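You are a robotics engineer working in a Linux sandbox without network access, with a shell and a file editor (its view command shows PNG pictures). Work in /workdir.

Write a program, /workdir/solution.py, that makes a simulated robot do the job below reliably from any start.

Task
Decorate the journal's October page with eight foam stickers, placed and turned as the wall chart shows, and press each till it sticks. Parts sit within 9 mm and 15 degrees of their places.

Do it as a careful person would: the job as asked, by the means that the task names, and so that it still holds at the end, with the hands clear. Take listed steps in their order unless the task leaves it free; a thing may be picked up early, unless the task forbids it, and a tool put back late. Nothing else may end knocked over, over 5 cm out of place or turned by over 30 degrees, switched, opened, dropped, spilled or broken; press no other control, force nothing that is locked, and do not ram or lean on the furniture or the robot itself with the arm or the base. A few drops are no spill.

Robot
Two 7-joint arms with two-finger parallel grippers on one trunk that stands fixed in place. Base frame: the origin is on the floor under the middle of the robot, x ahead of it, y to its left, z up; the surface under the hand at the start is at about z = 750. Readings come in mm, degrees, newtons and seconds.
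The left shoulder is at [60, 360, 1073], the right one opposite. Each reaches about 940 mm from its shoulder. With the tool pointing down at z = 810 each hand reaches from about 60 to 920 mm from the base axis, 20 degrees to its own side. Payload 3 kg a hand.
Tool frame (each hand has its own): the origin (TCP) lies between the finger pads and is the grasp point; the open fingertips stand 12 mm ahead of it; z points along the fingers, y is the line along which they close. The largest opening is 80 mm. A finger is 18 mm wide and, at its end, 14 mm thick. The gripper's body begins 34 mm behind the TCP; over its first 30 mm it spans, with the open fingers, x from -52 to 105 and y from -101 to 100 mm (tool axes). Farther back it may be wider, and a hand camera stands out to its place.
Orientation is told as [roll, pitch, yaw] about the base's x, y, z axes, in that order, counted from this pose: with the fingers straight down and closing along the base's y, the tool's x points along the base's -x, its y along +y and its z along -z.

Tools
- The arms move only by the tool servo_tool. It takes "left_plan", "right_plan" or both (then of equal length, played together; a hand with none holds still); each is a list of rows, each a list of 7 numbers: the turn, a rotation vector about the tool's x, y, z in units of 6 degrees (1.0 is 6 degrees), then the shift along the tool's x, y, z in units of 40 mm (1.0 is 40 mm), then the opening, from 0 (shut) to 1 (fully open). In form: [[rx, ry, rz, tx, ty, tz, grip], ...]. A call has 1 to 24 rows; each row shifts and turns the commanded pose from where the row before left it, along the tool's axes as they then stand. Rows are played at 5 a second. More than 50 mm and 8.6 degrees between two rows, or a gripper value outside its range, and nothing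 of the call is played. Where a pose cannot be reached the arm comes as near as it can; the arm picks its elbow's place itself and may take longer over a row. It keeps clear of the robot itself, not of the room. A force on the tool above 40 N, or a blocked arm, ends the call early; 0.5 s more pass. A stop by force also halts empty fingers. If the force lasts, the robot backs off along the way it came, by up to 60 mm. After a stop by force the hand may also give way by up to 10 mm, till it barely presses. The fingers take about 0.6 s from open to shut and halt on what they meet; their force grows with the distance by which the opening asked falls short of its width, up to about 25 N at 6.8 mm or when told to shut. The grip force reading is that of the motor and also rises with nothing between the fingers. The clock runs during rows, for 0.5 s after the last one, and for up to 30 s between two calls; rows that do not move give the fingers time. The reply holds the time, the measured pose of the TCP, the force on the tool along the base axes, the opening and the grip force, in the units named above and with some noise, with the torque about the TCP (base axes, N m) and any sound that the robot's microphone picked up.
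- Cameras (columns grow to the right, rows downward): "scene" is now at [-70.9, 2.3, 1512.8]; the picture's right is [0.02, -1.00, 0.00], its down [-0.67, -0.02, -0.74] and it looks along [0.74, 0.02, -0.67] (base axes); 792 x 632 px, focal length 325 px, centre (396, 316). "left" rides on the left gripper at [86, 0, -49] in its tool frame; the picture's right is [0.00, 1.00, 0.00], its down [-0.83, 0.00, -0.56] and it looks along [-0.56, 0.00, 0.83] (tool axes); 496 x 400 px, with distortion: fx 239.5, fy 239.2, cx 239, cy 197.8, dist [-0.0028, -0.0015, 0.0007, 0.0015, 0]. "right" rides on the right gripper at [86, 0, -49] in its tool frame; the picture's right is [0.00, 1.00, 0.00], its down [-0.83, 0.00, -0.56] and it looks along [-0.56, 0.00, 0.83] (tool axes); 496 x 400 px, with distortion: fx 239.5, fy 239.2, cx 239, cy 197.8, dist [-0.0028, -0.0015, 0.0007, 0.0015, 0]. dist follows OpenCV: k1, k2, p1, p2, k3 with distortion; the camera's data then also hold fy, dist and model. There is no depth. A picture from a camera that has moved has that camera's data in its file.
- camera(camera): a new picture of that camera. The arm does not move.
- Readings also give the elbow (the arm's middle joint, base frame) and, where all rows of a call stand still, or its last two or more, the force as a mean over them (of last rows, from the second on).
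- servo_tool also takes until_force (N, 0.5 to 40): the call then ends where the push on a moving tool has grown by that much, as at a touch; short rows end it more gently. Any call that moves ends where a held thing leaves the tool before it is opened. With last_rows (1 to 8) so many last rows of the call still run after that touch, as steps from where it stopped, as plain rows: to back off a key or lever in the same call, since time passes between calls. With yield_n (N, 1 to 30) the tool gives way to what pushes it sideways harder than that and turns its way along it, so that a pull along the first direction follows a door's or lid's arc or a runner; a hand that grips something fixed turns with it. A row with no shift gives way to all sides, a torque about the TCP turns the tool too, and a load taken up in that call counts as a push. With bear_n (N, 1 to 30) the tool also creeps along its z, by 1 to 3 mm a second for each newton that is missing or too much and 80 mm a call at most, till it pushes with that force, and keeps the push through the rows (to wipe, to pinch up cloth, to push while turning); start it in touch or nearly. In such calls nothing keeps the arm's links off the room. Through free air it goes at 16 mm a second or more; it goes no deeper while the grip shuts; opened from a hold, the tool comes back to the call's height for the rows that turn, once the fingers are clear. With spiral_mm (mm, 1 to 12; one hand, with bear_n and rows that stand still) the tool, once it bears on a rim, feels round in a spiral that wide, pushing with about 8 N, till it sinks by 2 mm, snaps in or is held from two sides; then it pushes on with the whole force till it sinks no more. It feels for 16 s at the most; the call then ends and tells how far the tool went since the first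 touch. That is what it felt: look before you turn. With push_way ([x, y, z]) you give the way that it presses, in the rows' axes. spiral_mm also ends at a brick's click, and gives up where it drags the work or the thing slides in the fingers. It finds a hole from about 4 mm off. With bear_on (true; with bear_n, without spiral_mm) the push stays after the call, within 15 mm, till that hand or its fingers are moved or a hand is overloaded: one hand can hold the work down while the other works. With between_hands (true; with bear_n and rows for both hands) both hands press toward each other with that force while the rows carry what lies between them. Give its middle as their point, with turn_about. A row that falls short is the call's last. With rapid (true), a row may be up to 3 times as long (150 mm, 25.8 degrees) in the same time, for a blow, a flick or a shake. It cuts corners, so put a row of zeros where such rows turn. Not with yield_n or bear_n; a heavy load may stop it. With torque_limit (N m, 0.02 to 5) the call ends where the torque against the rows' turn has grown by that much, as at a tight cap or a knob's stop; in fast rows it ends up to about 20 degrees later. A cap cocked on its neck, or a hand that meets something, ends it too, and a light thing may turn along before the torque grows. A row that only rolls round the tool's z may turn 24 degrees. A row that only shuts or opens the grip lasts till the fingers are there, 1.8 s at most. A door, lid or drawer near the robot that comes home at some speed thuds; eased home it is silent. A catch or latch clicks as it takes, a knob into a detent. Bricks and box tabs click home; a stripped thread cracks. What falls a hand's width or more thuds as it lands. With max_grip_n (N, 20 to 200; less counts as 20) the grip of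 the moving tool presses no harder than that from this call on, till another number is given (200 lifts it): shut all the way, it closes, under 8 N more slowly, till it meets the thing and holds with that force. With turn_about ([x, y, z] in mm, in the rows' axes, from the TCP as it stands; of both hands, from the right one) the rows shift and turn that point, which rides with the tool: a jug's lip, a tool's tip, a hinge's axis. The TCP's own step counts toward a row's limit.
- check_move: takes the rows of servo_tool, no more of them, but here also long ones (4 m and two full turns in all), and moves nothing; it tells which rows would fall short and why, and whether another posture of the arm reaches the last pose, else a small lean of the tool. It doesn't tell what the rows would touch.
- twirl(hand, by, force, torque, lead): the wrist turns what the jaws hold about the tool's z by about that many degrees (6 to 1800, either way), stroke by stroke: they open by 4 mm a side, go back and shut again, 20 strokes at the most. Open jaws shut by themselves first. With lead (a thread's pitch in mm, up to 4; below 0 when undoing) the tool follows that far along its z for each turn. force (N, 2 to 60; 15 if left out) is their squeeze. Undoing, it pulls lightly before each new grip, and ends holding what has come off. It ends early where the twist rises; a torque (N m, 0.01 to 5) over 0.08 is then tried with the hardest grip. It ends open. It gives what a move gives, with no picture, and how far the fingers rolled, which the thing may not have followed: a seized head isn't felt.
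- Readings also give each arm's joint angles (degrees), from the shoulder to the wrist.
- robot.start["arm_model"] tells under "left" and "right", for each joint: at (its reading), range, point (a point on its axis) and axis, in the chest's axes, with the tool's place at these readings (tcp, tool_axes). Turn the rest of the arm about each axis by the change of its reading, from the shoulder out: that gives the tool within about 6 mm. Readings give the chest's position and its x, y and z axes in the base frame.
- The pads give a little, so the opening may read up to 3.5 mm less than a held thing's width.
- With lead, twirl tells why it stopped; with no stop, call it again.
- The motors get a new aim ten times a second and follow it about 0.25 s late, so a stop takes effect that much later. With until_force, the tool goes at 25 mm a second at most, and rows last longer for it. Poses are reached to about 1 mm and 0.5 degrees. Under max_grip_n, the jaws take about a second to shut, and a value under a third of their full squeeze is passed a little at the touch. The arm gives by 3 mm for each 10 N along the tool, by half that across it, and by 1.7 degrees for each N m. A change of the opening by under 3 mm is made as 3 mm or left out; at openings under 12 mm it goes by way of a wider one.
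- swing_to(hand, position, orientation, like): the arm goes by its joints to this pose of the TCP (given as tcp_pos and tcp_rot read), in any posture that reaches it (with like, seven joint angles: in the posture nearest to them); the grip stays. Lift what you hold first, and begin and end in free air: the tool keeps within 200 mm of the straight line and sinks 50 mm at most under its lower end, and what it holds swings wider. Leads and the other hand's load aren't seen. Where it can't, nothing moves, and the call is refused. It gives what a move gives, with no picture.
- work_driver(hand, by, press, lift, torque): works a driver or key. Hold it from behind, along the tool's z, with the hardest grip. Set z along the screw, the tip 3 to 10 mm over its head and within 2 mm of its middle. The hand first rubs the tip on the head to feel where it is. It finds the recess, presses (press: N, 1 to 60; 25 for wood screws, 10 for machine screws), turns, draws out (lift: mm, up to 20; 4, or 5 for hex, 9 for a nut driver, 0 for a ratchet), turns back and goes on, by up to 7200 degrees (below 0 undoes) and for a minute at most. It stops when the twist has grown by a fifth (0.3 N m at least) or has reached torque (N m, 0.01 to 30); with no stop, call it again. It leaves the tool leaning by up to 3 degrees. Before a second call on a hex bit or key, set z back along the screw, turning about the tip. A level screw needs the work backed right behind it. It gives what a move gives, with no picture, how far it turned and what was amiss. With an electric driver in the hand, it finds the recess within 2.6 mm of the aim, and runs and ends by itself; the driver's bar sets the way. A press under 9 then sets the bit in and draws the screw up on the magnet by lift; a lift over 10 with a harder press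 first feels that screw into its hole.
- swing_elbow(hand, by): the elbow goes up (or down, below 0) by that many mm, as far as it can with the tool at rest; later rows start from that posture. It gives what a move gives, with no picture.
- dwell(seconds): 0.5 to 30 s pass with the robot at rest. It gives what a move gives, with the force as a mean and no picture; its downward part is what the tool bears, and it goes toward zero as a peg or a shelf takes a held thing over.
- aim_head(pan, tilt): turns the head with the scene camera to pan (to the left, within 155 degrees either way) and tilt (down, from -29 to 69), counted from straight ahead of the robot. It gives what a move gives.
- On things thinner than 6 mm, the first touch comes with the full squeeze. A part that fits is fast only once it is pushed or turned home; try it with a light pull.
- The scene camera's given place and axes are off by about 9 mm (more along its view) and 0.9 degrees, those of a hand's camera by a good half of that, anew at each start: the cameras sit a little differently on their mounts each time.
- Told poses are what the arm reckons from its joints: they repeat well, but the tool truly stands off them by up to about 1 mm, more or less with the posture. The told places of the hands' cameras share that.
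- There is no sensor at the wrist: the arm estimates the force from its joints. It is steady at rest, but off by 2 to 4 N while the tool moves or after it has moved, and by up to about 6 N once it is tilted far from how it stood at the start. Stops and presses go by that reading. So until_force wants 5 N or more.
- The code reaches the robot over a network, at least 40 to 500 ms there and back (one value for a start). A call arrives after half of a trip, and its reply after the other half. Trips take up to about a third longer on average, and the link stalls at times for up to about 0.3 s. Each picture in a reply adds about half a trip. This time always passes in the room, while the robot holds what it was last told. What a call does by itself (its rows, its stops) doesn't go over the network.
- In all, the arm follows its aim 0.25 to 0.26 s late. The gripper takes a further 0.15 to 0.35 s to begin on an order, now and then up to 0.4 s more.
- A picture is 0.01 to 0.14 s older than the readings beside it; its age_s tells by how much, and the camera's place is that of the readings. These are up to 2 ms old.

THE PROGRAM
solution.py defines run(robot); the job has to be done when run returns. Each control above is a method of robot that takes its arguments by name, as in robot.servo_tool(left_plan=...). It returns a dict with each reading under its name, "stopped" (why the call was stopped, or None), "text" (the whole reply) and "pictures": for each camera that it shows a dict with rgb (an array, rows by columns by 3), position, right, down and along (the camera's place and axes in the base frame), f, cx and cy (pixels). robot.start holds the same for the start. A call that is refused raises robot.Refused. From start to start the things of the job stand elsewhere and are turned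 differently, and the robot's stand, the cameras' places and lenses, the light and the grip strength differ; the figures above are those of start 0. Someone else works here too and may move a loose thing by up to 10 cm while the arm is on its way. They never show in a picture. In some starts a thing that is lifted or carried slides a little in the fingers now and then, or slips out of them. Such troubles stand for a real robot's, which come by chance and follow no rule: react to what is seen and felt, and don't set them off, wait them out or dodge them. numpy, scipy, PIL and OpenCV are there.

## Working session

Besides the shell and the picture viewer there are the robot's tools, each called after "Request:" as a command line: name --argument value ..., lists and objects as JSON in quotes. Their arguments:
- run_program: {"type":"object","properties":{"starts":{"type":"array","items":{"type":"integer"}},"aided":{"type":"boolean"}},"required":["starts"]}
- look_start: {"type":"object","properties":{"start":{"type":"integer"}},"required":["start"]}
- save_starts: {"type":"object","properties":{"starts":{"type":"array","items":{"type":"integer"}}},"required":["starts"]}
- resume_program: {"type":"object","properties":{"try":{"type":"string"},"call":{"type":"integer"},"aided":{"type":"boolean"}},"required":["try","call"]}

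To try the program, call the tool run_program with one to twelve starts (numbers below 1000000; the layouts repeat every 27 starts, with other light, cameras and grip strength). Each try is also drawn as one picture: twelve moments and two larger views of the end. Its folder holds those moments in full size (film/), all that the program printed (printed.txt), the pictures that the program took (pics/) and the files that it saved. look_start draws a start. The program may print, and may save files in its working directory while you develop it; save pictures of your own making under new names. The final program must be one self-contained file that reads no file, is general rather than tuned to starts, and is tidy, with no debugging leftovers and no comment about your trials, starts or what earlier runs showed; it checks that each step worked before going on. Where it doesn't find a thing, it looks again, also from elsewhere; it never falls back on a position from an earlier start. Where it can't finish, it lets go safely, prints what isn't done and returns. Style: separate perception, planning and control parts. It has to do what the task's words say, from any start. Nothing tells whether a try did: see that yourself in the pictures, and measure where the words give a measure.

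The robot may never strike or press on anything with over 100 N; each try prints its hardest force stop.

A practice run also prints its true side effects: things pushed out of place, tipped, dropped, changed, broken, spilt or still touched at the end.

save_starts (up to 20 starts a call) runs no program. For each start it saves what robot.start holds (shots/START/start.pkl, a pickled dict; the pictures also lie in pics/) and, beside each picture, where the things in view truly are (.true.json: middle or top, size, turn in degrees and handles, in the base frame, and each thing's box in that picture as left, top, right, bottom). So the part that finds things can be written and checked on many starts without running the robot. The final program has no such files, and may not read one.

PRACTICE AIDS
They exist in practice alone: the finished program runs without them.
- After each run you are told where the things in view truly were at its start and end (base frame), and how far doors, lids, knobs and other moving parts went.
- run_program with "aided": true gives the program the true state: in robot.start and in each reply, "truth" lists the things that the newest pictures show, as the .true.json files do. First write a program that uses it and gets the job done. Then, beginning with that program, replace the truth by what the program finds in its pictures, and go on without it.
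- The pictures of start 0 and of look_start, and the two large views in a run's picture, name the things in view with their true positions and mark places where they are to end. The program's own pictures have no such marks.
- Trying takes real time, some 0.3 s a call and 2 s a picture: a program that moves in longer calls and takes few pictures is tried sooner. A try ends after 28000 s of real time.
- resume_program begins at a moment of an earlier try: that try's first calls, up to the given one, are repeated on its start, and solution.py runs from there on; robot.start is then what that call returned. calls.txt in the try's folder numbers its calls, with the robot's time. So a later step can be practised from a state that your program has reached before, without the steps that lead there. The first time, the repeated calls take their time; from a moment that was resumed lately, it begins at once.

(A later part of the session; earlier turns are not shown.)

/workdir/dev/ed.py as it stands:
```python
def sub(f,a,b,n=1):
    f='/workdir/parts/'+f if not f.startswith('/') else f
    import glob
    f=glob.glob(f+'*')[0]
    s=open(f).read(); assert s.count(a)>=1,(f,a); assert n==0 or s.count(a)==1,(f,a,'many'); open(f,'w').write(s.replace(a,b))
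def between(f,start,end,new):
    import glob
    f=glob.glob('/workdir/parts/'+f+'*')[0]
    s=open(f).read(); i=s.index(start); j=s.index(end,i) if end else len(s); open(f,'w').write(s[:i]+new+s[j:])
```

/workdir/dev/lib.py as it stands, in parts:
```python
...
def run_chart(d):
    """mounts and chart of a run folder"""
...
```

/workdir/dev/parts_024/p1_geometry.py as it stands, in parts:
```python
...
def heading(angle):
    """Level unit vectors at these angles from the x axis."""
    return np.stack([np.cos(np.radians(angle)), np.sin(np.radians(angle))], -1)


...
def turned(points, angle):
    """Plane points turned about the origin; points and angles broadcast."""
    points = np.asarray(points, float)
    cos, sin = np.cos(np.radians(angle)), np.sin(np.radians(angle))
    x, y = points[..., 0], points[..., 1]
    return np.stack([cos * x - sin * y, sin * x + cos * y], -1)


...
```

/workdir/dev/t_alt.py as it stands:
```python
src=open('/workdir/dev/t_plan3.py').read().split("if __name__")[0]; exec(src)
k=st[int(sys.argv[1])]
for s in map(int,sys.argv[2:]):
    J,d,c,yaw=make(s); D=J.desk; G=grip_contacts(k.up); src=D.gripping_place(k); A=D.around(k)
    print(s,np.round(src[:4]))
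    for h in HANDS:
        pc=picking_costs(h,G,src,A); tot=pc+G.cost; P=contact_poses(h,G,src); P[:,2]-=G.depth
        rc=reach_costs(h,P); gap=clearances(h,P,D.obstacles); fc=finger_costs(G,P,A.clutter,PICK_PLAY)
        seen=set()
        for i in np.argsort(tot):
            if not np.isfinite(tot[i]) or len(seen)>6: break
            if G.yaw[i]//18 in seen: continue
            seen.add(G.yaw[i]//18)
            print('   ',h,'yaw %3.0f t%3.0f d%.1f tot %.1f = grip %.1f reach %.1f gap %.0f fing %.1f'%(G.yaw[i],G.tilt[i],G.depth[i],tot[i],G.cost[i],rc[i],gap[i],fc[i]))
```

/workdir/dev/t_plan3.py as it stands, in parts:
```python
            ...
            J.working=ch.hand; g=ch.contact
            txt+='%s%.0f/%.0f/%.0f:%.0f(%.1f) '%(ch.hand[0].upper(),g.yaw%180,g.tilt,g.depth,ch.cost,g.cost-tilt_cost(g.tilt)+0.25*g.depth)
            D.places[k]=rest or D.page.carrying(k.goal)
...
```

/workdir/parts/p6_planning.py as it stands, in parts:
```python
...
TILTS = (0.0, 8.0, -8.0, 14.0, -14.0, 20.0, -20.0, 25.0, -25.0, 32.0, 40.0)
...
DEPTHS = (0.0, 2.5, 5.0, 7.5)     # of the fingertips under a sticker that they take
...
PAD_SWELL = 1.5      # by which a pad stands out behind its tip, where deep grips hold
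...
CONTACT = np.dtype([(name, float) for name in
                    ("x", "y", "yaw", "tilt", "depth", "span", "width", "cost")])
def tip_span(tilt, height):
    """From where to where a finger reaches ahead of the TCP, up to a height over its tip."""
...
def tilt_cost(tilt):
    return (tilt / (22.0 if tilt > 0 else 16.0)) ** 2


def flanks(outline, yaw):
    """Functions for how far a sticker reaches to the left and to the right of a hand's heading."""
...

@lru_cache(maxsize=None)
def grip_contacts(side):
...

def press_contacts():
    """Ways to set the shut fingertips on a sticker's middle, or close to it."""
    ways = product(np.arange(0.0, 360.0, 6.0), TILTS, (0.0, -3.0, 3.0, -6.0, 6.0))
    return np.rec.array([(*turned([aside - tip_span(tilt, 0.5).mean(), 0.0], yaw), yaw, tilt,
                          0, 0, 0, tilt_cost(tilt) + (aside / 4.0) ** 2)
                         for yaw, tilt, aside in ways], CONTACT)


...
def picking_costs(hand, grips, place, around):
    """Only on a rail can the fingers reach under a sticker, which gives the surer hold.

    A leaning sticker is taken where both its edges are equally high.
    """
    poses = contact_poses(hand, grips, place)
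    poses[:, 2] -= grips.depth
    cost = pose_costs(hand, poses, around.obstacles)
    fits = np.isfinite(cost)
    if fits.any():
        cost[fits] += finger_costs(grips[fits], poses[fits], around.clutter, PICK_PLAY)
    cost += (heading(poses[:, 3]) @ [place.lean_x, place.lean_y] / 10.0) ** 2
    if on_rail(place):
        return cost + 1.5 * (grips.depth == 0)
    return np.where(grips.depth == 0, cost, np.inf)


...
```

```bash
cd /workdir && python3 - <<'E'
exec(open('/workdir/dev/ed.py').read())
between('p6','@lru_cache(maxsize=None)','def press_contacts','''def holding_costs(sides, swivelled, stations):
    """For pads at rows of stations along the flanks: how readily the sticker gets out of them."""
    bearing_at, slopes, lengths, width = [], [], [], 0.0
    for flank in sides:
        reach = flank(stations)
        dent = np.maximum(reach - reach.max(1, keepdims=True) + 2.0, 0)
        share = dent / dent.sum(1, keepdims=True)
        bearing_at.append(np.sum(share * stations, 1))
        slopes.append(np.sum(share * (flank(stations + 1) - flank(stations - 1)) / 2, 1))
        lengths.append(dent.mean(1) / 2.0 * np.ptp(stations[0]))
        width += reach.max(1)
    skew = (bearing_at[0] - bearing_at[1]) / width
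    slide = np.maximum(np.abs(slopes[0] + skew), np.abs(slopes[1] - skew))
    narrowest = np.min([one(stations).max(1) + other(stations).max(1)
                        for one, other in swivelled], 0)
    cost = ((slide / 0.2) ** 2 + 1.85 * np.maximum(width - narrowest, 0)
            + 1.0 - np.max(lengths, 0) / 24 - np.min(lengths, 0) / 36)
    cost = (cost + ndimage.maximum_filter1d(cost, 5)) / 2    # the hand may be a little off
    return cost + 1.5 * np.maximum(cost - 2.0, 0) + (np.mean(bearing_at, 0) / 10) ** 2


@lru_cache(maxsize=None)
def grip_contacts(side):
    """Edge grips all round a sticker: across its middle, and deep ones also toward its ends."""
    contacts, middles = [], np.arange(-18.0, 18.1, 1.5)
    across_middle, *toward_ends = (np.abs(middles - middle) <= reach for middle, reach in
                                   ((0, 6), (-10, 1), (10, 1), (-14, 1), (14, 1)))
    for yaw in np.arange(0.0, 360.0, 6.0):
        left, right = flanks(side.outline, yaw)
        swivelled = [flanks(side.outline, yaw + by) for by in (-10, -5, 5, 10)]
        ahead = turned(side.outline, -yaw)[:, 0]
        off_the_end = (middles < ahead.min() + 6.0) | (middles > ahead.max() - 6.0)
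        for tilt, depth in product(TILTS, DEPTHS):
            # Where nothing supports an edge, only a pad that reaches under it can hold it.
            pad = np.linspace(*tip_span(tilt, depth - 1.0 if depth else 2.5), 13)
            tcps = middles - pad.mean()
            costs = holding_costs((left, right), swivelled, tcps[:, None] + pad)
            for part in [across_middle, *(toward_ends if depth else [])]:
                allowed = np.where(part & ~off_the_end, costs, np.inf)
                cost, tcp = allowed.min(), tcps[allowed.argmin()]
                if cost > (20.0 if part is across_middle else 6.0):
                    continue
                reaches = left(tcp + pad).max(), right(tcp + pad).max()
                aside = (reaches[0] - reaches[1]) / 2
                swept = tcp + np.linspace(*tip_span(tilt, depth + 4.5) + [-1.5, 1.5], 13)
                span = 2 * max(left(swept).max() - aside, right(swept).max() + aside)
                contacts.append((*turned([tcp, aside], yaw), yaw, tilt, depth,
                                 span + 2 * PAD_SWELL * (depth > 0), sum(reaches),
                                 cost + tilt_cost(tilt) - 0.25 * min(depth, 5.0)))
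    return np.rec.array(contacts, CONTACT)


''')
sub('p6',"""        return cost + 1.5 * (grips.depth == 0)""","""        return cost + (grips.depth == 0) * (3.0 + (grips.tilt / 12.0) ** 2)""")
sub('/workdir/dev/t_plan3.py',"""txt+='%s%.0f/%.0f/%.0f:%.0f(%.1f) '%(ch.hand[0].upper(),g.yaw%180,g.tilt,g.depth,ch.cost,g.cost-tilt_cost(g.tilt)+0.25*g.depth)""","""txt+='%s%.0f/%.0f/%.0f%s:%.0f '%(ch.hand[0].upper(),g.yaw%180,g.tilt,g.depth,'@%.0f'%a if abs(a:=heading(g.yaw%180)@[g.x,g.y])>7 else '',ch.cost)""")
E
time (python3 dev/t_plan3.py 0 1 2 3 4 5 6 7 8 9 10 11 12 13 > view/a.txt &  python3 dev/t_plan3.py 14 15 16 17 18 19 20 21 22 23 24 25 26 > view/b.txt; wait); cat view/a.txt view/b.txt
```

```text
 0 dy   0 rack 781,-86 | icc R66/-14/5@-11:4 L96/0/0:1 | dot L72/0/5:3 | icl R60/-8/5:1 L114/-25/0:6 | mar R0/25/2@-12:7 | stw L84/-14/5:2 | cua R108/0/8:-0 L108/0/0:2 | chs R132/0/0:4 | cho R72/0/5:1 
 1 dy   0 rack 785,-76 | icc R60/-20/8@-7:5 L96/0/0:1 | dot L66/0/5:3 | icl R54/-8/5:1 L114/-25/0:6 | mar R0/25/2@-12:7 | stw L84/-14/5:1 | cua R108/0/8:-0 L108/0/0:2 | chs R132/0/0:4 | cho R72/0/5:1 
 2 dy-100 rack 764,-175 | icc R96/-8/5:1 L96/0/0:1 | dot R72/0/5:3 L114/0/0:1 | icl R60/0/8:1 L114/-25/0:6 | mar R72/-14/5:2 R0/-8/0:0 | stw R84/0/5:0 | cua R108/0/2:1 | chs R132/0/0:3 | cho R72/0/5:1 
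 3 dy-100 rack 813,-170 | icc R60/-20/8@-7:6 L96/0/0:1 | dot R72/0/5:3 L114/0/0:1 | icl R60/-8/5:1 L114/-25/0:6 | mar R0/25/2@-12:6 | stw R84/0/5:0 | cua R108/0/2:1 | chs R132/0/0:4 | cho R72/0/5:1 
 4 dy -50 rack 760,-140 | icc R96/-14/8:2 L96/0/0:1 | dot L120/0/0:4 | icl R60/0/8:1 L114/-25/0:7 | mar R72/-14/5:2 R0/-8/0:0 | stw R84/-8/8:0 | cua R108/0/2:1 | chs R132/0/0:3 | cho R72/0/5:1 
 5 dy-100 rack 750,-172 | icc R96/-8/8:-0 L96/0/0:1 | dot R72/0/5:3 L114/0/0:1 | icl R60/0/8:1 L114/-25/0:6 | mar R72/-8/5:1 R0/-8/0:0 | stw R84/0/5:0 | cua R108/0/2:1 | chs R132/0/0:3 | cho R72/0/5:1 
 6 dy   0 rack 784,-74 | icc R60/-20/8@-12:6 L96/0/0:1 | dot L54/0/0:5 | icl R60/-8/5:1 L114/-25/0:6 | mar R0/-20/2@-11:9 | stw L84/-14/5:1 | cua R108/0/8:-0 L108/0/0:2 | chs R132/0/0:4 | cho R72/0/5:1 
 7 dy -50 rack 789,-123 | icc R60/-20/8@-7:4 L96/0/0:1 | dot R72/0/5:3 L114/0/0:1 | icl R60/-8/5:1 L114/-25/0:7 | mar R0/25/2@-12:8 | stw R84/-8/8:0 | cua R108/0/2:1 | chs R132/0/0:3 | cho R72/0/5:1 
 8 dy  50 rack 745,-52 | icc R96/-14/8:2 L96/0/0:1 | dot L120/0/0:4 | icl L78/0/5:0 L114/-25/0:6 | mar R72/-20/8:4 L0/-8/0:1 | stw L84/0/5:0 | cua L108/0/2:1 | chs L132/-8/0:5 | cho R72/0/5:2 
 9 dy   0 rack 769,-78 | icc R60/-20/8@-7:5 L96/0/0:1 | dot L114/0/0:3 | icl R60/0/8:1 L114/-25/0:6 | mar R54/-20/8:15 R0/-8/0:0 | stw L84/-8/5:1 | cua R108/0/8:-0 L108/0/0:2 | chs R132/0/0:4 | cho R72/0/5:1 
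10 dy 100 rack 760,16 | icc L12/25/5@13:11 L96/0/0:0 | dot L72/0/5:3 L114/0/0:0 | icl L60/0/8:-0 L114/-25/0:5 | mar L0/-14/0:7 | stw L84/0/5:0 | cua L108/0/2:1 | chs L132/0/0:4 | cho L72/-14/5:3 
11 dy -50 rack 763,-125 | icc R96/-14/8:1 L96/0/0:1 | dot L72/0/5:3 L114/0/0:0 | icl R60/0/8:1 L114/-25/0:7 | mar R72/-20/8:3 R0/-8/0:0 | stw R84/-8/8:0 | cua R108/0/2:1 | chs R132/0/0:3 | cho R72/0/5:1 
12 dy  50 rack 749,-26 | icc R66/-14/5@-11:3 L96/0/0:1 | dot L72/0/5:3 L114/0/0:0 | icl L60/0/8:-0 L114/-25/0:6 | mar L0/-14/0:7 | stw L84/0/5:0 | cua L108/0/2:1 | chs L132/0/0:4 | cho R72/0/5:2 
13 dy   0 rack 749,-92 | icc R96/-14/8:2 L96/0/0:1 | dot L120/0/0:4 | icl R60/0/8:1 L114/-25/0:6 | mar R72/-20/8:3 R0/-8/0:0 | stw L84/0/5:1 | cua R108/0/8:-0 L108/0/0:2 | chs R132/0/0:4 | cho R72/0/5:1 
14 dy 100 rack 783,13 | icc L0/32/0:17 L96/0/0:0 | dot L66/0/8:4 | icl L60/0/5:0 L114/-25/0:5 | mar L0/20/2@-11:7 L0/-8/0:0 | stw L84/0/5:0 | cua L108/0/2:1 | chs L132/-8/0:5 | cho R72/-14/5@-8:3 
15 dy   0 rack 786,-77 | icc R60/-20/8@-12:6 L96/0/0:1 | dot L54/0/0:5 | icl R60/-8/5:1 L114/-25/0:6 | mar R0/-25/2@-12:9 | stw L84/-14/5:1 | cua R108/0/8:-0 L108/0/0:2 | chs R132/0/0:4 | cho R72/0/5:1 
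16 dy  50 rack 753,-39 | icc R66/-14/5@-11:3 L96/0/0:1 | dot L72/0/5:3 L114/0/0:0 | icl L60/0/5:0 L114/-25/0:6 | mar R0/25/2@-12:8 | stw L84/0/5:1 | cua L108/0/2:1 | chs L132/-8/0:5 | cho R72/0/5:2 
17 dy-100 rack 756,-182 | icc R96/-8/8:0 L96/0/0:1 | dot R72/0/5:3 L114/0/0:1 | icl R60/0/8:1 L114/-25/0:6 | mar R72/-14/8:1 R0/-8/0:0 | stw R84/0/5:0 | cua R108/0/2:1 | chs R132/0/0:3 | cho R72/0/5:1 
18 dy   0 rack 797,-87 | icc R66/-25/8@-11:8 L96/0/0:1 | dot L66/0/5:3 | icl R54/-14/8:2 L114/-25/0:6 | mar R0/32/2@-13:7 | stw L90/-14/5:2 | cua R108/0/8:-0 L108/0/0:2 | chs R132/0/0:5 | cho R72/0/5:1 
19 dy -50 rack 769,-128 | icc R96/-14/8:1 L96/0/0:1 | dot R90/0/5:3 L114/0/0:1 | icl R60/0/5:1 L114/-25/0:7 | mar R72/-20/8:3 R0/-8/0:0 | stw R84/-8/8:0 | cua R108/0/2:1 | chs R132/0/0:3 | cho R72/0/5:1 
20 dy   0 rack 785,-80 | icc R12/25/5@13:11 L96/0/0:1 | dot L114/0/0:3 | icl R60/-8/5:1 L114/-25/0:6 | mar R0/20/2@-11:9 | stw L84/-14/5:1 | cua R108/0/8:-0 L108/0/0:2 | chs R132/0/0:4 | cho R72/0/5:1 
21 dy  50 rack 755,-12 | icc R60/-20/8@-7:5 L96/0/0:1 | dot L66/0/8:3 L114/0/0:0 | icl L54/0/8:0 L114/-25/0:6 | mar L102/-14/5:4 | stw L84/0/5:0 | cua L108/0/2:1 | chs L132/0/0:4 | cho R72/0/5:2 
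22 dy -50 rack 765,-122 | icc R96/-14/8:2 L96/0/0:1 | dot L66/0/8:3 L114/0/0:0 | icl R60/0/8:1 L114/-25/0:7 | mar R72/-20/8:3 R0/-8/0:0 | stw R84/-8/8:0 | cua R108/0/2:1 | chs R132/0/0:3 | cho R72/0/5:1 
23 dy   0 rack 751,-108 | icc R96/-14/8:1 L96/0/0:1 | dot L66/0/8:3 | icl R60/0/8:1 L114/-25/0:6 | mar R72/-20/8:2 R0/-8/0:0 | stw L84/-8/8:1 | cua R108/0/8:-0 L108/0/0:2 | chs R132/0/0:4 | cho R72/0/5:1 
24 dy-100 rack 812,-182 | icc R60/-20/8@-7:6 L96/0/0:1 | dot R72/0/5:3 L114/0/0:1 | icl R60/-8/5:1 L114/-25/0:6 | mar R0/-20/2@-11:8 | stw R84/-8/8:0 | cua R108/0/2:1 | chs R132/0/0:3 | cho R72/0/5:1 
25 dy   0 rack 768,-80 | icc R60/-20/8@-7:4 L96/0/0:1 | dot L120/0/0:4 | icl R60/0/5:1 L114/-25/0:6 | mar R0/-20/0:9 | stw L84/-8/8:1 | cua R108/0/8:-0 L108/0/0:2 | chs R132/0/0:4 | cho R72/0/5:1 
26 dy   0 rack 769,-79 | icc R66/-14/5@-11:4 L96/0/0:1 | dot L72/0/5:3 L114/0/0:0 | icl R60/-8/5:1 L114/-25/0:6 | mar R0/-20/2@-11:8 | stw L84/-8/8:1 | cua R108/0/8:-0 L108/0/0:2 | chs R132/0/0:4 | cho R72/0/5:1 <string>:986: RuntimeWarning: invalid value encountered in divide
<string>:986: RuntimeWarning: invalid value encountered in divide

real	0m50.137s
user	1m31.147s
sys	0m4.901s
```

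```bash
cd /workdir && python3 - <<'E'
exec(open('/workdir/dev/ed.py').read())
sub('p6',"skew = (bearing_at[0] - bearing_at[1]) / width","skew = (bearing_at[0] - bearing_at[1]) / np.maximum(width, 1.0)")
sub('p6',"cost + tilt_cost(tilt) - 0.25 * min(depth, 5.0)","cost + tilt_cost(tilt) + 0.04 * depth * (depth - 11.5)")
sub('/workdir/dev/t_alt.py',"""'yaw %3.0f t%3.0f d%.1f tot""","""'@%3.0f'%(heading(G.yaw[i]%180)@[G.x[i],G.y[i]]),'yaw %3.0f t%3.0f d%.1f tot""")
sub('/workdir/dev/t_alt.py',"if G.yaw[i]//18 in seen: continue\n            seen.add(G.yaw[i]//18)","if (G.yaw[i]//18,G.depth[i]>0) in seen: continue\n            seen.add((G.yaw[i]//18,G.depth[i]>0))")
sub('/workdir/dev/t_alt.py',"len(seen)>6","len(seen)>3")
E
python3 dev/t_alt.py 0 14 10 20 | cut -c1-100 & python3 dev/t_alt.py 3 9 25 6 10 > view/a.txt; wait; cat view/a.txt;  python3 - <<'E'
exec(open('/workdir/dev/lib.py').read())
M,(S,L)=run_chart('/workdir/runs/024_start1011'); s=S[0].face
m=np.arange(-18,18.1,1.5); print('         ',' '.join('%4.0f'%x for x in m))
for yaw,t,d in ((174,0,5),(0,0,5),(6,0,5),(12,0,5),(174,32,5),(180,32,5),(186,32,5),(192,32,5),(186,32,7.5),(66,-14,5),(60,-20,7.5),(60,-20,5)):
    pad=np.linspace(*tip_span(t,d-1),13)
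    print('%3d %3d %.0f'%(yaw,t,d),' '.join('%4.1f'%min(x,99) for x in holding_costs(flanks(s.outline,yaw),[flanks(s.outline,yaw+b) for b in (-10,-5,5,10)],(m-pad.mean())[:,None]+pad)))
E
```

```text
14 [854.  16. 782.  -9.]
    left @  0 yaw 180 t 32 d0.0 tot 16.5 = grip 4.2 reach 0.4 gap 20 fing 1.8
    left @ -6 yaw 174 t 32 d0.0 tot 17.1 = grip 3.9 reach 0.9 gap 16 fing 2.2
    left @ -5 yaw 156 t 32 d0.0 tot 25.6 = grip 10.8 reach 1.0 gap 6 fing 0.0
    left @  5 yaw 204 t 40 d0.0 tot 32.7 = grip 14.0 reach 1.9 gap 10 fing 1.8
    right @ -1 yaw 228 t 32 d0.0 tot 25.5 = grip 12.7 reach 2.7 gap 20 fing 0.0
    right @ -3 yaw 228 t 40 d2.5 tot 25.9 = grip 19.4 reach 1.2 gap 8 fing 3.0
    right @ -3 yaw 186 t 40 d0.0 tot 28.7 = grip 10.8 reach 1.3 gap 10 fing 1.5
    right @  5 yaw 204 t 40 d0.0 tot 32.0 = grip 14.0 reach 1.1 gap 10 fing 1.8
10 [831.  11. 782. -16.]
    left @ 13 yaw 192 t 25 d5.0 tot 10.3 = grip 5.9 reach 1.7 gap 22 fing 2.8
    left @ -0 yaw 312 t-25 d2.5 tot 11.8 = grip 10.0 reach 1.6 gap 14 fing 0.0
    left @ -6 yaw 174 t 20 d0.0 tot 12.1 = grip 2.6 reach 1.5 gap 32 fing 2.3
    left @  1 yaw 180 t 20 d0.0 tot 12.3 = grip 2.9 reach 0.9 gap 32 fing 2.7
    right @-12 yaw  66 t-20 d7.5 tot 4.8 = grip 2.9 reach 1.5 gap 19 fing 0.4
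    right @-12 yaw  72 t-20 d7.5 tot 5.3 = grip 3.3 reach 2.0 gap 21 fing 0.0
    right @ -9 yaw 234 t 20 d7.5 tot 5.3 = grip 1.1 reach 1.7 gap 25 fing 2.5
    right @  0 yaw 180 t 32 d0.0 tot 17.6 = grip 4.2 reach 1.5 gap 20 fing 1.8
20 [853. -61. 782.   4.]
    right @ 13 yaw 192 t 25 d5.0 tot 9.9 = grip 5.9 reach 1.2 gap 22 fing 2.8
    right @-11 yaw  60 t-25 d7.5 tot 10.1 = grip 3.6 reach 1.4 gap 6 fing 1.5
    right @  1 yaw 180 t 20 d0.0 tot 12.7 = grip 2.9 reach 1.4 gap 32 fing 2.7
    right @ -5 yaw 174 t 25 d0.0 tot 13.4 = grip 3.1 reach 0.8 gap 27 fing 2.2
9 [813.  -4. 782.  19.]
    left @  0 yaw 270 t-20 d0.0 tot 16.8 = grip 3.4 reach 2.1 gap 4 fing 0.0
    left @  2 yaw 348 t-20 d0.0 tot 28.8 = grip 11.9 reach 0.5 gap 3 fing 3.3
    left @ -4 yaw 192 t 32 d0.0 tot 29.3 = grip 10.4 reach 1.0 gap 3 fing 1.5
    left @ -4 yaw 198 t 40 d0.0 tot 36.9 = grip 18.0 reach 1.7 gap 10 fing 2.1
    right @ -3 yaw  54 t-20 d7.5 tot 14.5 = grip 9.9 reach 1.6 gap 13 fing 2.8
    right @ -3 yaw 192 t 20 d0.0 tot 27.4 = grip 11.5 reach 0.1 gap 2 fing 2.4
    right @ -3 yaw  12 t-20 d0.0 tot 28.1 = grip 12.2 reach 0.0 gap 2 fing 2.4
    right @  2 yaw 348 t-20 d0.0 tot 28.3 = grip 11.9 reach 0.0 gap 3 fing 3.3
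25 [826. -16. 782.   8.]
    left @-11 yaw   0 t-20 d2.5 tot 11.5 = grip 4.4 reach 1.9 gap 6 fing 2.1
    left @-11 yaw 180 t 20 d2.5 tot 12.4 = grip 3.7 reach 1.9 gap 5 fing 2.1
    left @ -4 yaw 186 t 25 d0.0 tot 17.1 = grip 3.5 reach 2.0 gap 6 fing 0.4
    left @ -4 yaw   6 t-25 d0.0 tot 18.2 = grip 4.7 reach 2.0 gap 6 fing 0.4
    right @  1 yaw   0 t-20 d0.0 tot 8.4 = grip 2.0 reach 0.4 gap 17 fing 0.1
    right @ -3 yaw  60 t-20 d7.5 tot 8.7 = grip 5.5 reach 2.1 gap 13 fing 0.8
    right @-11 yaw   0 t-20 d2.5 tot 8.9 = grip 4.4 reach 0.0 gap 7 fing 2.1
    right @  1 yaw 180 t 20 d0.0 tot 9.7 = grip 1.3 reach 0.4 gap 8 fing 0.1
6 [843. -11. 782.   7.]
    right @-11 yaw   0 t-20 d2.5 tot 7.7 = grip 4.4 reach 1.1 gap 18 fing 2.1
    right @-11 yaw 180 t 20 d2.5 tot 10.5 = grip 3.7 reach 1.1 gap 6 fing 2.1
    right @ -5 yaw 186 t 20 d0.0 tot 11.4 = grip 3.2 reach 1.7 gap 13 fing 0.5
    right @ -5 yaw   6 t-20 d0.0 tot 11.9 = grip 3.9 reach 1.7 gap 20 fing 0.5
10 [832.  65. 782.  -6.]
    left @  1 yaw 180 t 14 d0.0 tot 5.8 = grip 0.7 reach 0.6 gap 26 fing 0.1
    left @  1 yaw   0 t-14 d0.0 tot 6.1 = grip 1.1 reach 0.6 gap 26 fing 0.1
    left @-11 yaw 180 t 20 d2.5 tot 7.5 = grip 3.7 reach 0.0 gap 8 fing 2.1
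    left @-11 yaw   0 t-20 d2.5 tot 8.3 = grip 4.4 reach 0.0 gap 8 fing 2.1
    right @ -4 yaw 186 t 40 d0.0 tot 27.5 = grip 5.4 reach 1.7 gap 4 fing 0.4
    right @ -4 yaw 198 t 40 d0.0 tot 35.9 = grip 18.0 reach 0.8 gap 10 fing 2.1
    right @-15 yaw 186 t 40 d5.0 tot 53.1 = grip 6.2 reach 0.7 gap 3 fing 39.6
    right @ -3 yaw 198 t 40 d2.5 tot 73.0 = grip 14.7 reach 1.0 gap 8 fing 55.1
           -18  -16  -15  -14  -12  -10   -9   -8   -6   -4   -3   -2    0    2    3    4    6    8    9   10   12   14   15   16   18
174   0 5  7.9  5.9  5.2  2.9  2.5  2.2  2.0  2.0  2.0  1.9  1.8  1.7  1.8  2.0  2.4  3.2  4.4  5.7  6.6  7.5  7.5  7.7  7.6  7.6  7.6
  0   0 5  7.3  6.8  6.7  6.3  5.5  4.7  3.6  2.7  2.2  2.4  3.0  4.2  4.7  5.5  5.2  4.6  3.6  2.8  2.6  2.7  2.9  3.3  4.1  4.5  5.2
  6   0 5 14.9 15.1 14.9 13.4 12.4 10.7 10.1 10.8 11.7 12.8 13.2 14.0 13.4 11.8  8.9  6.1  3.5  2.6  2.6  2.7  2.8  3.0  3.4  3.6  4.1
 12   0 5 25.2 24.8 22.9 21.6 20.2 21.2 22.5 24.1 24.8 25.8 25.8 23.0 20.0 13.8  9.6  6.0  4.8  4.6  4.6  4.7  4.8  4.9  5.0  4.9  5.1
174  32 5 64.4 48.6 41.3 20.9 11.5  5.7  3.1  2.3  1.9  1.7  1.9  2.2  3.2  4.6  5.8  6.9  7.6  7.7  7.8  7.7  8.5 13.0 17.1 21.7 24.7
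180  32 5 30.4 23.5 19.4 11.0  6.1  3.8  3.9  4.4  4.4  3.7  3.5  2.5  2.2  2.3  2.8  3.9  4.9  5.8  6.5  6.8  7.9 11.2 21.9 24.9 34.8
186  32 5 13.4 11.5  8.9  6.9  4.0  3.6  5.0  7.5  9.3 10.7 10.9 10.4 10.2  9.5  9.0  9.2 10.8 12.6 14.0 15.3 15.2 21.1 44.9 52.4 76.6
192  32 5 24.2 16.2 15.2  6.6  5.5  4.9  5.4  8.2 11.3 16.4 18.6 20.8 20.8 20.3 20.1 19.6 19.3 20.1 22.1 23.3 25.3 44.7 53.3 74.3 84.1
186  32 8  5.2  4.6  4.2  3.5  3.1  2.8  2.8  3.9  6.0  9.1 11.1 12.6 12.8 12.3 12.1 11.3 10.6 10.1 11.2 12.7 14.0 15.3 15.2 14.9 14.6
 66 -14 5 62.9 50.6 38.9 23.0  9.1  5.1  2.7  2.8  2.9  3.2  2.9  7.8 14.5 21.3 28.0 28.5 28.2 27.8 27.1 26.3 25.4 24.6 41.9 41.6 61.8
 60 -20 8 46.7 45.3 37.5 25.8 14.4  3.1  1.1  0.7  0.5  0.4  0.4  0.5  1.1  4.0 18.0 27.8 40.4 45.9 45.2 44.4 42.8 41.3 45.2 43.6 52.7
 60 -20 5 99.0 99.0 99.0 59.7 44.8 28.9 20.7  6.0  1.6  0.7  1.6  8.2 22.6 31.8 43.9 45.6 44.9 44.1 42.5 41.0 51.5 59.1 72.3 79.1 79.3
```

```bash
cd /workdir && ls && ls parts dev && wc -l parts/* && cat build.sh
```

```text
__pycache__
build.sh
dev
parts
pics
runs
shots
solution.py
start0
view
dev:
base.py
brief.py
crop.py
debug.py
e1.py
e10.py
e11.py
e12.py
e13.py
e14.py
e15.py
e16.py
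e2.py
e3.py
e4.py
e5.py
e6.py
e7.py
e8.py
e9.py
ed.py
errlog.py
errs.py
fin.py
geo.py
grips.py
knock.py
lib.py
mont.py
outl.pkl
parts_024
picof.py
presslog.py
set.pkl
sum.sh
t_alt.py
t_back.py
t_back2.py
t_cal.py
t_cal2.py
t_cal3.py
t_cal4.py
t_cal5.py
t_cal6.py
t_cal7.py
t_cal8.py
t_chart.py
t_chart0.py
t_close.py
t_desk.py
t_draw.py
t_far.py
t_fit.py
t_gq.py
t_layer.py
t_lean.py
t_lolly.py
t_match.py
t_match2.py
t_out.py
t_pads.py
t_plan.py
t_plan2.py
t_plan3.py
t_set.py
t_shape.py
t_stereo.py

parts:
p0_head.py
p1_geometry.py
p2_view.py
p3_patterns.py
p4_chart.py
p5_desk.py
p6_planning.py
p7_control.py
p8_job.py
   55 parts/p0_head.py
  122 parts/p1_geometry.py
  157 parts/p2_view.py
  101 parts/p3_patterns.py
  169 parts/p4_chart.py
  146 parts/p5_desk.py
  407 parts/p6_planning.py
  178 parts/p7_control.py
  675 parts/p8_job.py
 2010 total
#!/bin/bash
cd /workdir; cat parts/p*.py > solution.py
for f in "$@"; do cat dev/$f.py >> solution.py; done
python3 -m py_compile solution.py && wc -l solution.py
```

```bash
cd /workdir && cat parts/p0* parts/p1* parts/p2*
```

```text
"""Decorate the journal's October page with foam stickers, as the wall chart shows.

The chart is read with a hand camera: it gives the look, outline and place of every sticker
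and the lettering by which the page is recognised. Each sticker is then found, gripped by its
edges, laid on the page and measured there. When all lie right, each is pressed with a felt force.

Lengths are in mm, angles in degrees, forces in N; places are in the base frame unless said
otherwise. The parts of this file: geometry, perception, planning, control, and the job.
"""

from collections import Counter, defaultdict
from dataclasses import dataclass
from functools import cached_property, lru_cache
from itertools import chain, product
from typing import NamedTuple

import cv2
import numpy as np
from scipy import ndimage
from scipy.optimize import least_squares
from scipy.spatial import cKDTree
from scipy.spatial.transform import Rotation

HANDS = ("left", "right")
STICKER_COUNT = 8

# The things of the job.
TABLE_Z = 750.0
PAGE_SIZE = np.array([210.0, 140.0])   # from bottom to top, and across
PAGE_Z = TABLE_Z + 7.0                 # face of the page
RAIL_Z = TABLE_Z + 28.0                # top of the rack's rails
RAIL_WIDTH = 12.0
RACK_FLOOR_Z = TABLE_Z + 8.0
THICKNESS = 4.0                        # of a sticker
BORDER = 1.5                           # white rim of a sticker around what is seen of its print

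# The gripper, in tool axes.
FULL_OPENING = 80.0
TIP_REACH = 12.0                       # fingertips ahead of the TCP
FINGER_HALF_WIDTH = 9.0
FINGER_THICKNESS = 14.0
CAMERA_AT = np.array([86.0, 0.0, -49.2])
CAMERA_SLANT = 34.2                    # between the camera's view and the fingers


class Failure(Exception):
    """A step could not be done; the text says why."""


class OutOfReach(Failure):
    """An arm could not get to a pose, though it met nothing."""


class Impasse(Failure):
    """There is no use in trying the step again before something else has changed."""


# ---------------------------------------------------------------------------------------------
# Geometry
# ---------------------------------------------------------------------------------------------

def wrapped(angle):
    return (angle + 180.0) % 360.0 - 180.0


def heading(angle):
    """Level unit vectors at these angles from the x axis."""
    return np.stack([np.cos(np.radians(angle)), np.sin(np.radians(angle))], -1)


def bearing(vector):
    return np.degrees(np.arctan2(vector[..., 1], vector[..., 0]))


def turned(points, angle):
    """Plane points turned about the origin; points and angles broadcast."""
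    points = np.asarray(points, float)
    cos, sin = np.cos(np.radians(angle)), np.sin(np.radians(angle))
    x, y = points[..., 0], points[..., 1]
    return np.stack([cos * x - sin * y, sin * x + cos * y], -1)


def at_height(points, z):
    points = np.asarray(points, float)
    return np.concatenate([points, np.broadcast_to(z, points.shape[:-1])[..., None]], -1)


def unit(vectors):
    return vectors / np.maximum(np.linalg.norm(vectors, axis=-1, keepdims=True), 1e-9)


def grid(xs, ys):
    """All pairs of the two, indexed [x, y]."""
    return np.stack(np.meshgrid(xs, ys, indexing="ij"), -1)


def disc(diameter):
    return cv2.getStructuringElement(cv2.MORPH_ELLIPSE, (int(diameter) | 1,) * 2)


class Place(NamedTuple):
    """Where a flat thing lies: the middle of its face, its turn, and how it then leans.

    The thing's own x axis points to its top as the chart shows it, its y axis to its left.
    Its lean is a level rotation vector.
    """
    x: float
    y: float
    z: float
    turn: float
    lean_x: float = 0.0
    lean_y: float = 0.0

    @property
    def xy(self):
        return np.array([self.x, self.y])

    @property
    def lean(self):
        return np.hypot(self.lean_x, self.lean_y)

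    @property
    def tipping(self):
        return Rotation.from_rotvec([self.lean_x, self.lean_y, 0.0], degrees=True).as_matrix()

    def on_face(self, offsets):
        """Points in space, from level offsets from the middle that lean with the thing."""
        return np.array(self[:3]) + offsets @ self.tipping[:, :2].T

    def outward(self, points):
        """Plane points in the thing's own axes -> in the axes that the place is given in."""
        return self.xy + turned(points, self.turn)

    def inward(self, points):
        return turned(np.asarray(points) - self.xy, -self.turn)

    def carrying(self, other):
        """The place of a thing that is given relative to this one."""
        return Place(*self.outward(other.xy), self.z + other.z, self.turn + other.turn)

    def relative_to(self, frame):
        return Place(*frame.inward(self.xy), self.z - frame.z, wrapped(self.turn - frame.turn))

    def offset_from(self, other):
        """Level distance and difference in turn."""
        return np.linalg.norm(self.xy - other.xy), abs(wrapped(self.turn - other.turn))


# A hand's pose is an array [x, y, z, yaw, tilt]: the TCP, the turn about the vertical, and the
# lean about the closing axis, which so stays level. A positive tilt raises the hand's camera.

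def tool_axes(poses):
    """Matrices whose columns are the tool's x, y and z axes."""
    yaw, tilt = np.radians(poses[..., 3]), np.radians(poses[..., 4])
    cos_y, sin_y, cos_t, sin_t = np.cos(yaw), np.sin(yaw), np.cos(tilt), np.sin(tilt)
    return np.stack([np.stack([-cos_y * cos_t, -sin_y * cos_t, sin_t], -1),
                     np.stack([-sin_y, cos_y, 0 * yaw], -1),
                     np.stack([-cos_y * sin_t, -sin_y * sin_t, -cos_t], -1)], -1)


def hand_place(pose):
    """The level frame that rides with a hand: its y axis is the closing axis."""
    return Place(*pose[:4])


def raised(pose, by):
    return pose + [0.0, 0.0, by, 0.0, 0.0]


def tip_depth(tilt):
    """How far the fingers' lowest edge lies under the TCP."""
    tilt = np.radians(np.abs(tilt))
    return TIP_REACH * np.cos(tilt) + FINGER_HALF_WIDTH * np.sin(tilt)


def box_corners(low, high):
    return np.array(list(product(*zip(low, high))), float)


# ---------------------------------------------------------------------------------------------
# Perception: pictures
# ---------------------------------------------------------------------------------------------

def edge_sides(layer, fine, coarse, noise):
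    detail = cv2.GaussianBlur(layer, (0, 0), fine) - cv2.GaussianBlur(layer, (0, 0), coarse)
    return detail / np.hypot(detail, noise)


class View:
    """A picture of a hand camera, with the pose of the tool that it was taken from."""

    def __init__(self, picture, opening, mount):
        """mount: how the camera sits off its told place; a shift in tool axes, and a roll."""
        self.picture, self.opening = picture, opening
        self.rgb = np.asarray(picture["rgb"], np.float32)
        self.lens = np.array([[picture["f"], 0, picture["cx"]],
                              [0, picture.get("fy", picture["f"]), picture["cy"]], [0, 0, 1]])
        self.distortion = np.array(picture.get("dist", np.zeros(5)), float)
        told = unit(np.array([picture["right"], picture["down"], picture["along"]], float))
        cos, sin = heading(CAMERA_SLANT)
        self.axes = told.T @ [[0, 1, 0], [-cos, 0, -sin], [-sin, 0, cos]]
        self.tcp = picture["position"] - self.axes @ CAMERA_AT
        self.eye = self.from_tool(CAMERA_AT + mount[:3])
        self.camera_axes = Rotation.from_euler("z", mount[3], degrees=True).as_matrix() @ told

    def with_mount(self, mount):
        return View(self.picture, self.opening, mount)

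    def from_tool(self, points):
        return self.tcp + points @ self.axes.T

    def pixels(self, points):
        """Column and row of base-frame points; far outside for what lies beside or behind."""
        local = (points - self.eye) @ self.camera_axes.T
        depth = np.maximum(local[..., 2], 0.3 * np.linalg.norm(local, axis=-1))
        x, y = local[..., 0] / depth, local[..., 1] / depth
        k1, k2, p1, p2, k3 = self.distortion
        r2 = np.minimum(x * x + y * y, 2.0)
        gain = 1 + r2 * (k1 + r2 * (k2 + r2 * k3))
        x, y = (x * gain + 2 * p1 * x * y + p2 * (r2 + 2 * x * x),
                y * gain + 2 * p2 * x * y + p1 * (r2 + 2 * y * y))
        pixels = np.stack([x, y], -1) * np.diag(self.lens)[:2] + self.lens[:2, 2]
        return np.where(local[..., 2:] > 0, pixels, -1e4)

    def rays(self, pixels):
        """Base-frame directions of pixels, of length 1 along the camera's view."""
        flat = cv2.undistortPoints(np.asarray(pixels, float).reshape(-1, 1, 2), self.lens,
                                   self.distortion)
        return at_height(flat[:, 0], 1.0) @ self.camera_axes

    def on_level(self, pixels, z):
        rays = self.rays(pixels)
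        return (self.eye + rays * (z - self.eye[2]) / np.minimum(rays[:, 2:], -1e-3))[:, :2]

    def sample(self, layer, points):
        """Values of a layer of the picture at a two-dimensional array of base-frame points."""
        return cv2.remap(layer, self.pixels(points).astype(np.float32), None, cv2.INTER_LINEAR)

    @cached_property
    def free(self):
        """1 where the hand's own fingers don't hide the scene."""
        free = np.ones(self.rgb.shape[:2], np.float32)
        inner = self.opening / 2
        pad = box_corners((-9.5, inner - 0.5, -11), (9.5, inner + 15, TIP_REACH + 0.5))
        shank = np.r_[box_corners((-9.5, inner + 3, -8), (9.5, inner + 17, -8)),
                      box_corners((-11, inner - 1, -40), (11, inner + 27, -40))]
        for side, part in product((-1, 1), (pad, shank)):
            corners = self.pixels(self.from_tool(part * [1, side, 1]))
            cv2.fillConvexPoly(free, cv2.convexHull(np.round(corners).astype(np.int32)), 0.0)
        return free

    @cached_property
    def logs(self):
        """Logarithms of red, green and blue: shade and colour cast only add to them."""
        return np.log(cv2.GaussianBlur(self.rgb, (0, 0), 0.6) + 10.0)

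    @cached_property
    def colour(self):
        """Red against green, yellow against blue, and brightness."""
        mix = np.float32([[1.0, -1.0, 0.0], [0.5, 0.5, -1.0], [0.2, 0.2, 0.2]])
        return self.logs @ mix.T

    @cached_property
    def tint(self):
        """Colour without brightness, which the edges of shadows hardly change."""
        return self.colour[..., :2].copy()

    @cached_property
    def relief(self):
        """Near 1 on the paler side of any edge, however faint, and near -1 on the other."""
        return edge_sides(self.logs.min(2), 0.7, 1.6, 0.01)

    @cached_property
    def ink(self):
        """How much darker than their surroundings thin strokes are."""
        ink = cv2.morphologyEx(self.logs[..., :2].mean(2), cv2.MORPH_BLACKHAT, disc(11))
        return cv2.GaussianBlur(ink, (0, 0), 0.7)


def first_edge(profile):
    """Where a profile that starts on a light ground first drops, to a fraction of a pixel."""
    drops = np.maximum(-np.diff(np.log(profile + 10.0)), 0.0)
    peak = int(np.argmax(drops > 0.4 * drops.max()))
    while peak + 1 < len(drops) and drops[peak + 1] > drops[peak]:
        peak += 1
    around = np.arange(max(peak - 2, 0), min(peak + 2, len(drops)))
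    return np.average(around + 0.5, weights=np.maximum(-np.diff(profile)[around], 1e-6))


def pad_marks(view, side):
    """Column of a black pad's innermost bump and row of its front edge, or None.

    The fingers must be open and seen against something evenly light.
    """
    grey = cv2.GaussianBlur(view.rgb.mean(2), (0, 0), 0.6)
    middle = view.pixels(view.from_tool(np.array([0.0, side * (view.opening / 2 + 3), 2.0])))
    left, top = np.maximum(np.round(middle - 55).astype(int), 0)
    window = grey[top:top + 110, left:left + 110]
    black, light = np.percentile(window, [4, 70])
    dark = (window < black + 0.3 * (light - black)).astype(np.uint8)
    count, labels, stats, _ = cv2.connectedComponentsWithStats(
        cv2.morphologyEx(dark, cv2.MORPH_OPEN, disc(7)))
    if light < 2 * black or count < 2:
        return None
    rows, columns = np.nonzero(labels == 1 + np.argmax(stats[1:, cv2.CC_STAT_AREA]))
    rows, columns = rows + top, columns + left
    if not 1000 < len(rows) < 5000:
        return None
    front, start = rows.min(), side * (np.min(side * columns) - 12)
    across = grey[front + 14:front + 30, start + side * np.arange(20)]
    bump = np.sort([first_edge(profile) for profile in across])[2:8].mean()
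    front_column = int(np.median(columns[rows <= front + 2]))
    along = grey[front - 8:front + 6, front_column - 4:front_column + 5].mean(1)
    ground = np.r_[across[:, :4].ravel(), along[:3]]
    if np.ptp(ground) > 0.2 * ground.mean():
        return None
    return start + side * bump, front - 8 + first_edge(along)


PAD_BUMP = np.array([-6.0, -2.1, 4.0])     # tool axes; y counts from the half opening
PAD_FRONT = np.array([9.0, 5.0, 9.3])


def measure_mount(view, marks):
    """How the camera truly sits on the hand, from where it sees the two pads; or None."""
    def misfit(mount):
        trial, errors = view.with_mount(mount), []
        for side, seen in marks.items():
            points = (np.array([PAD_BUMP, PAD_FRONT]) + [0, view.opening / 2, 0]) * [1, side, 1]
            errors.extend(np.diag(trial.pixels(view.from_tool(points))) - seen)
        return errors

    mount = least_squares(misfit, np.zeros(4)).x
    return mount if np.linalg.norm(mount[:3]) < 16 and abs(mount[3]) < 3 else None
```

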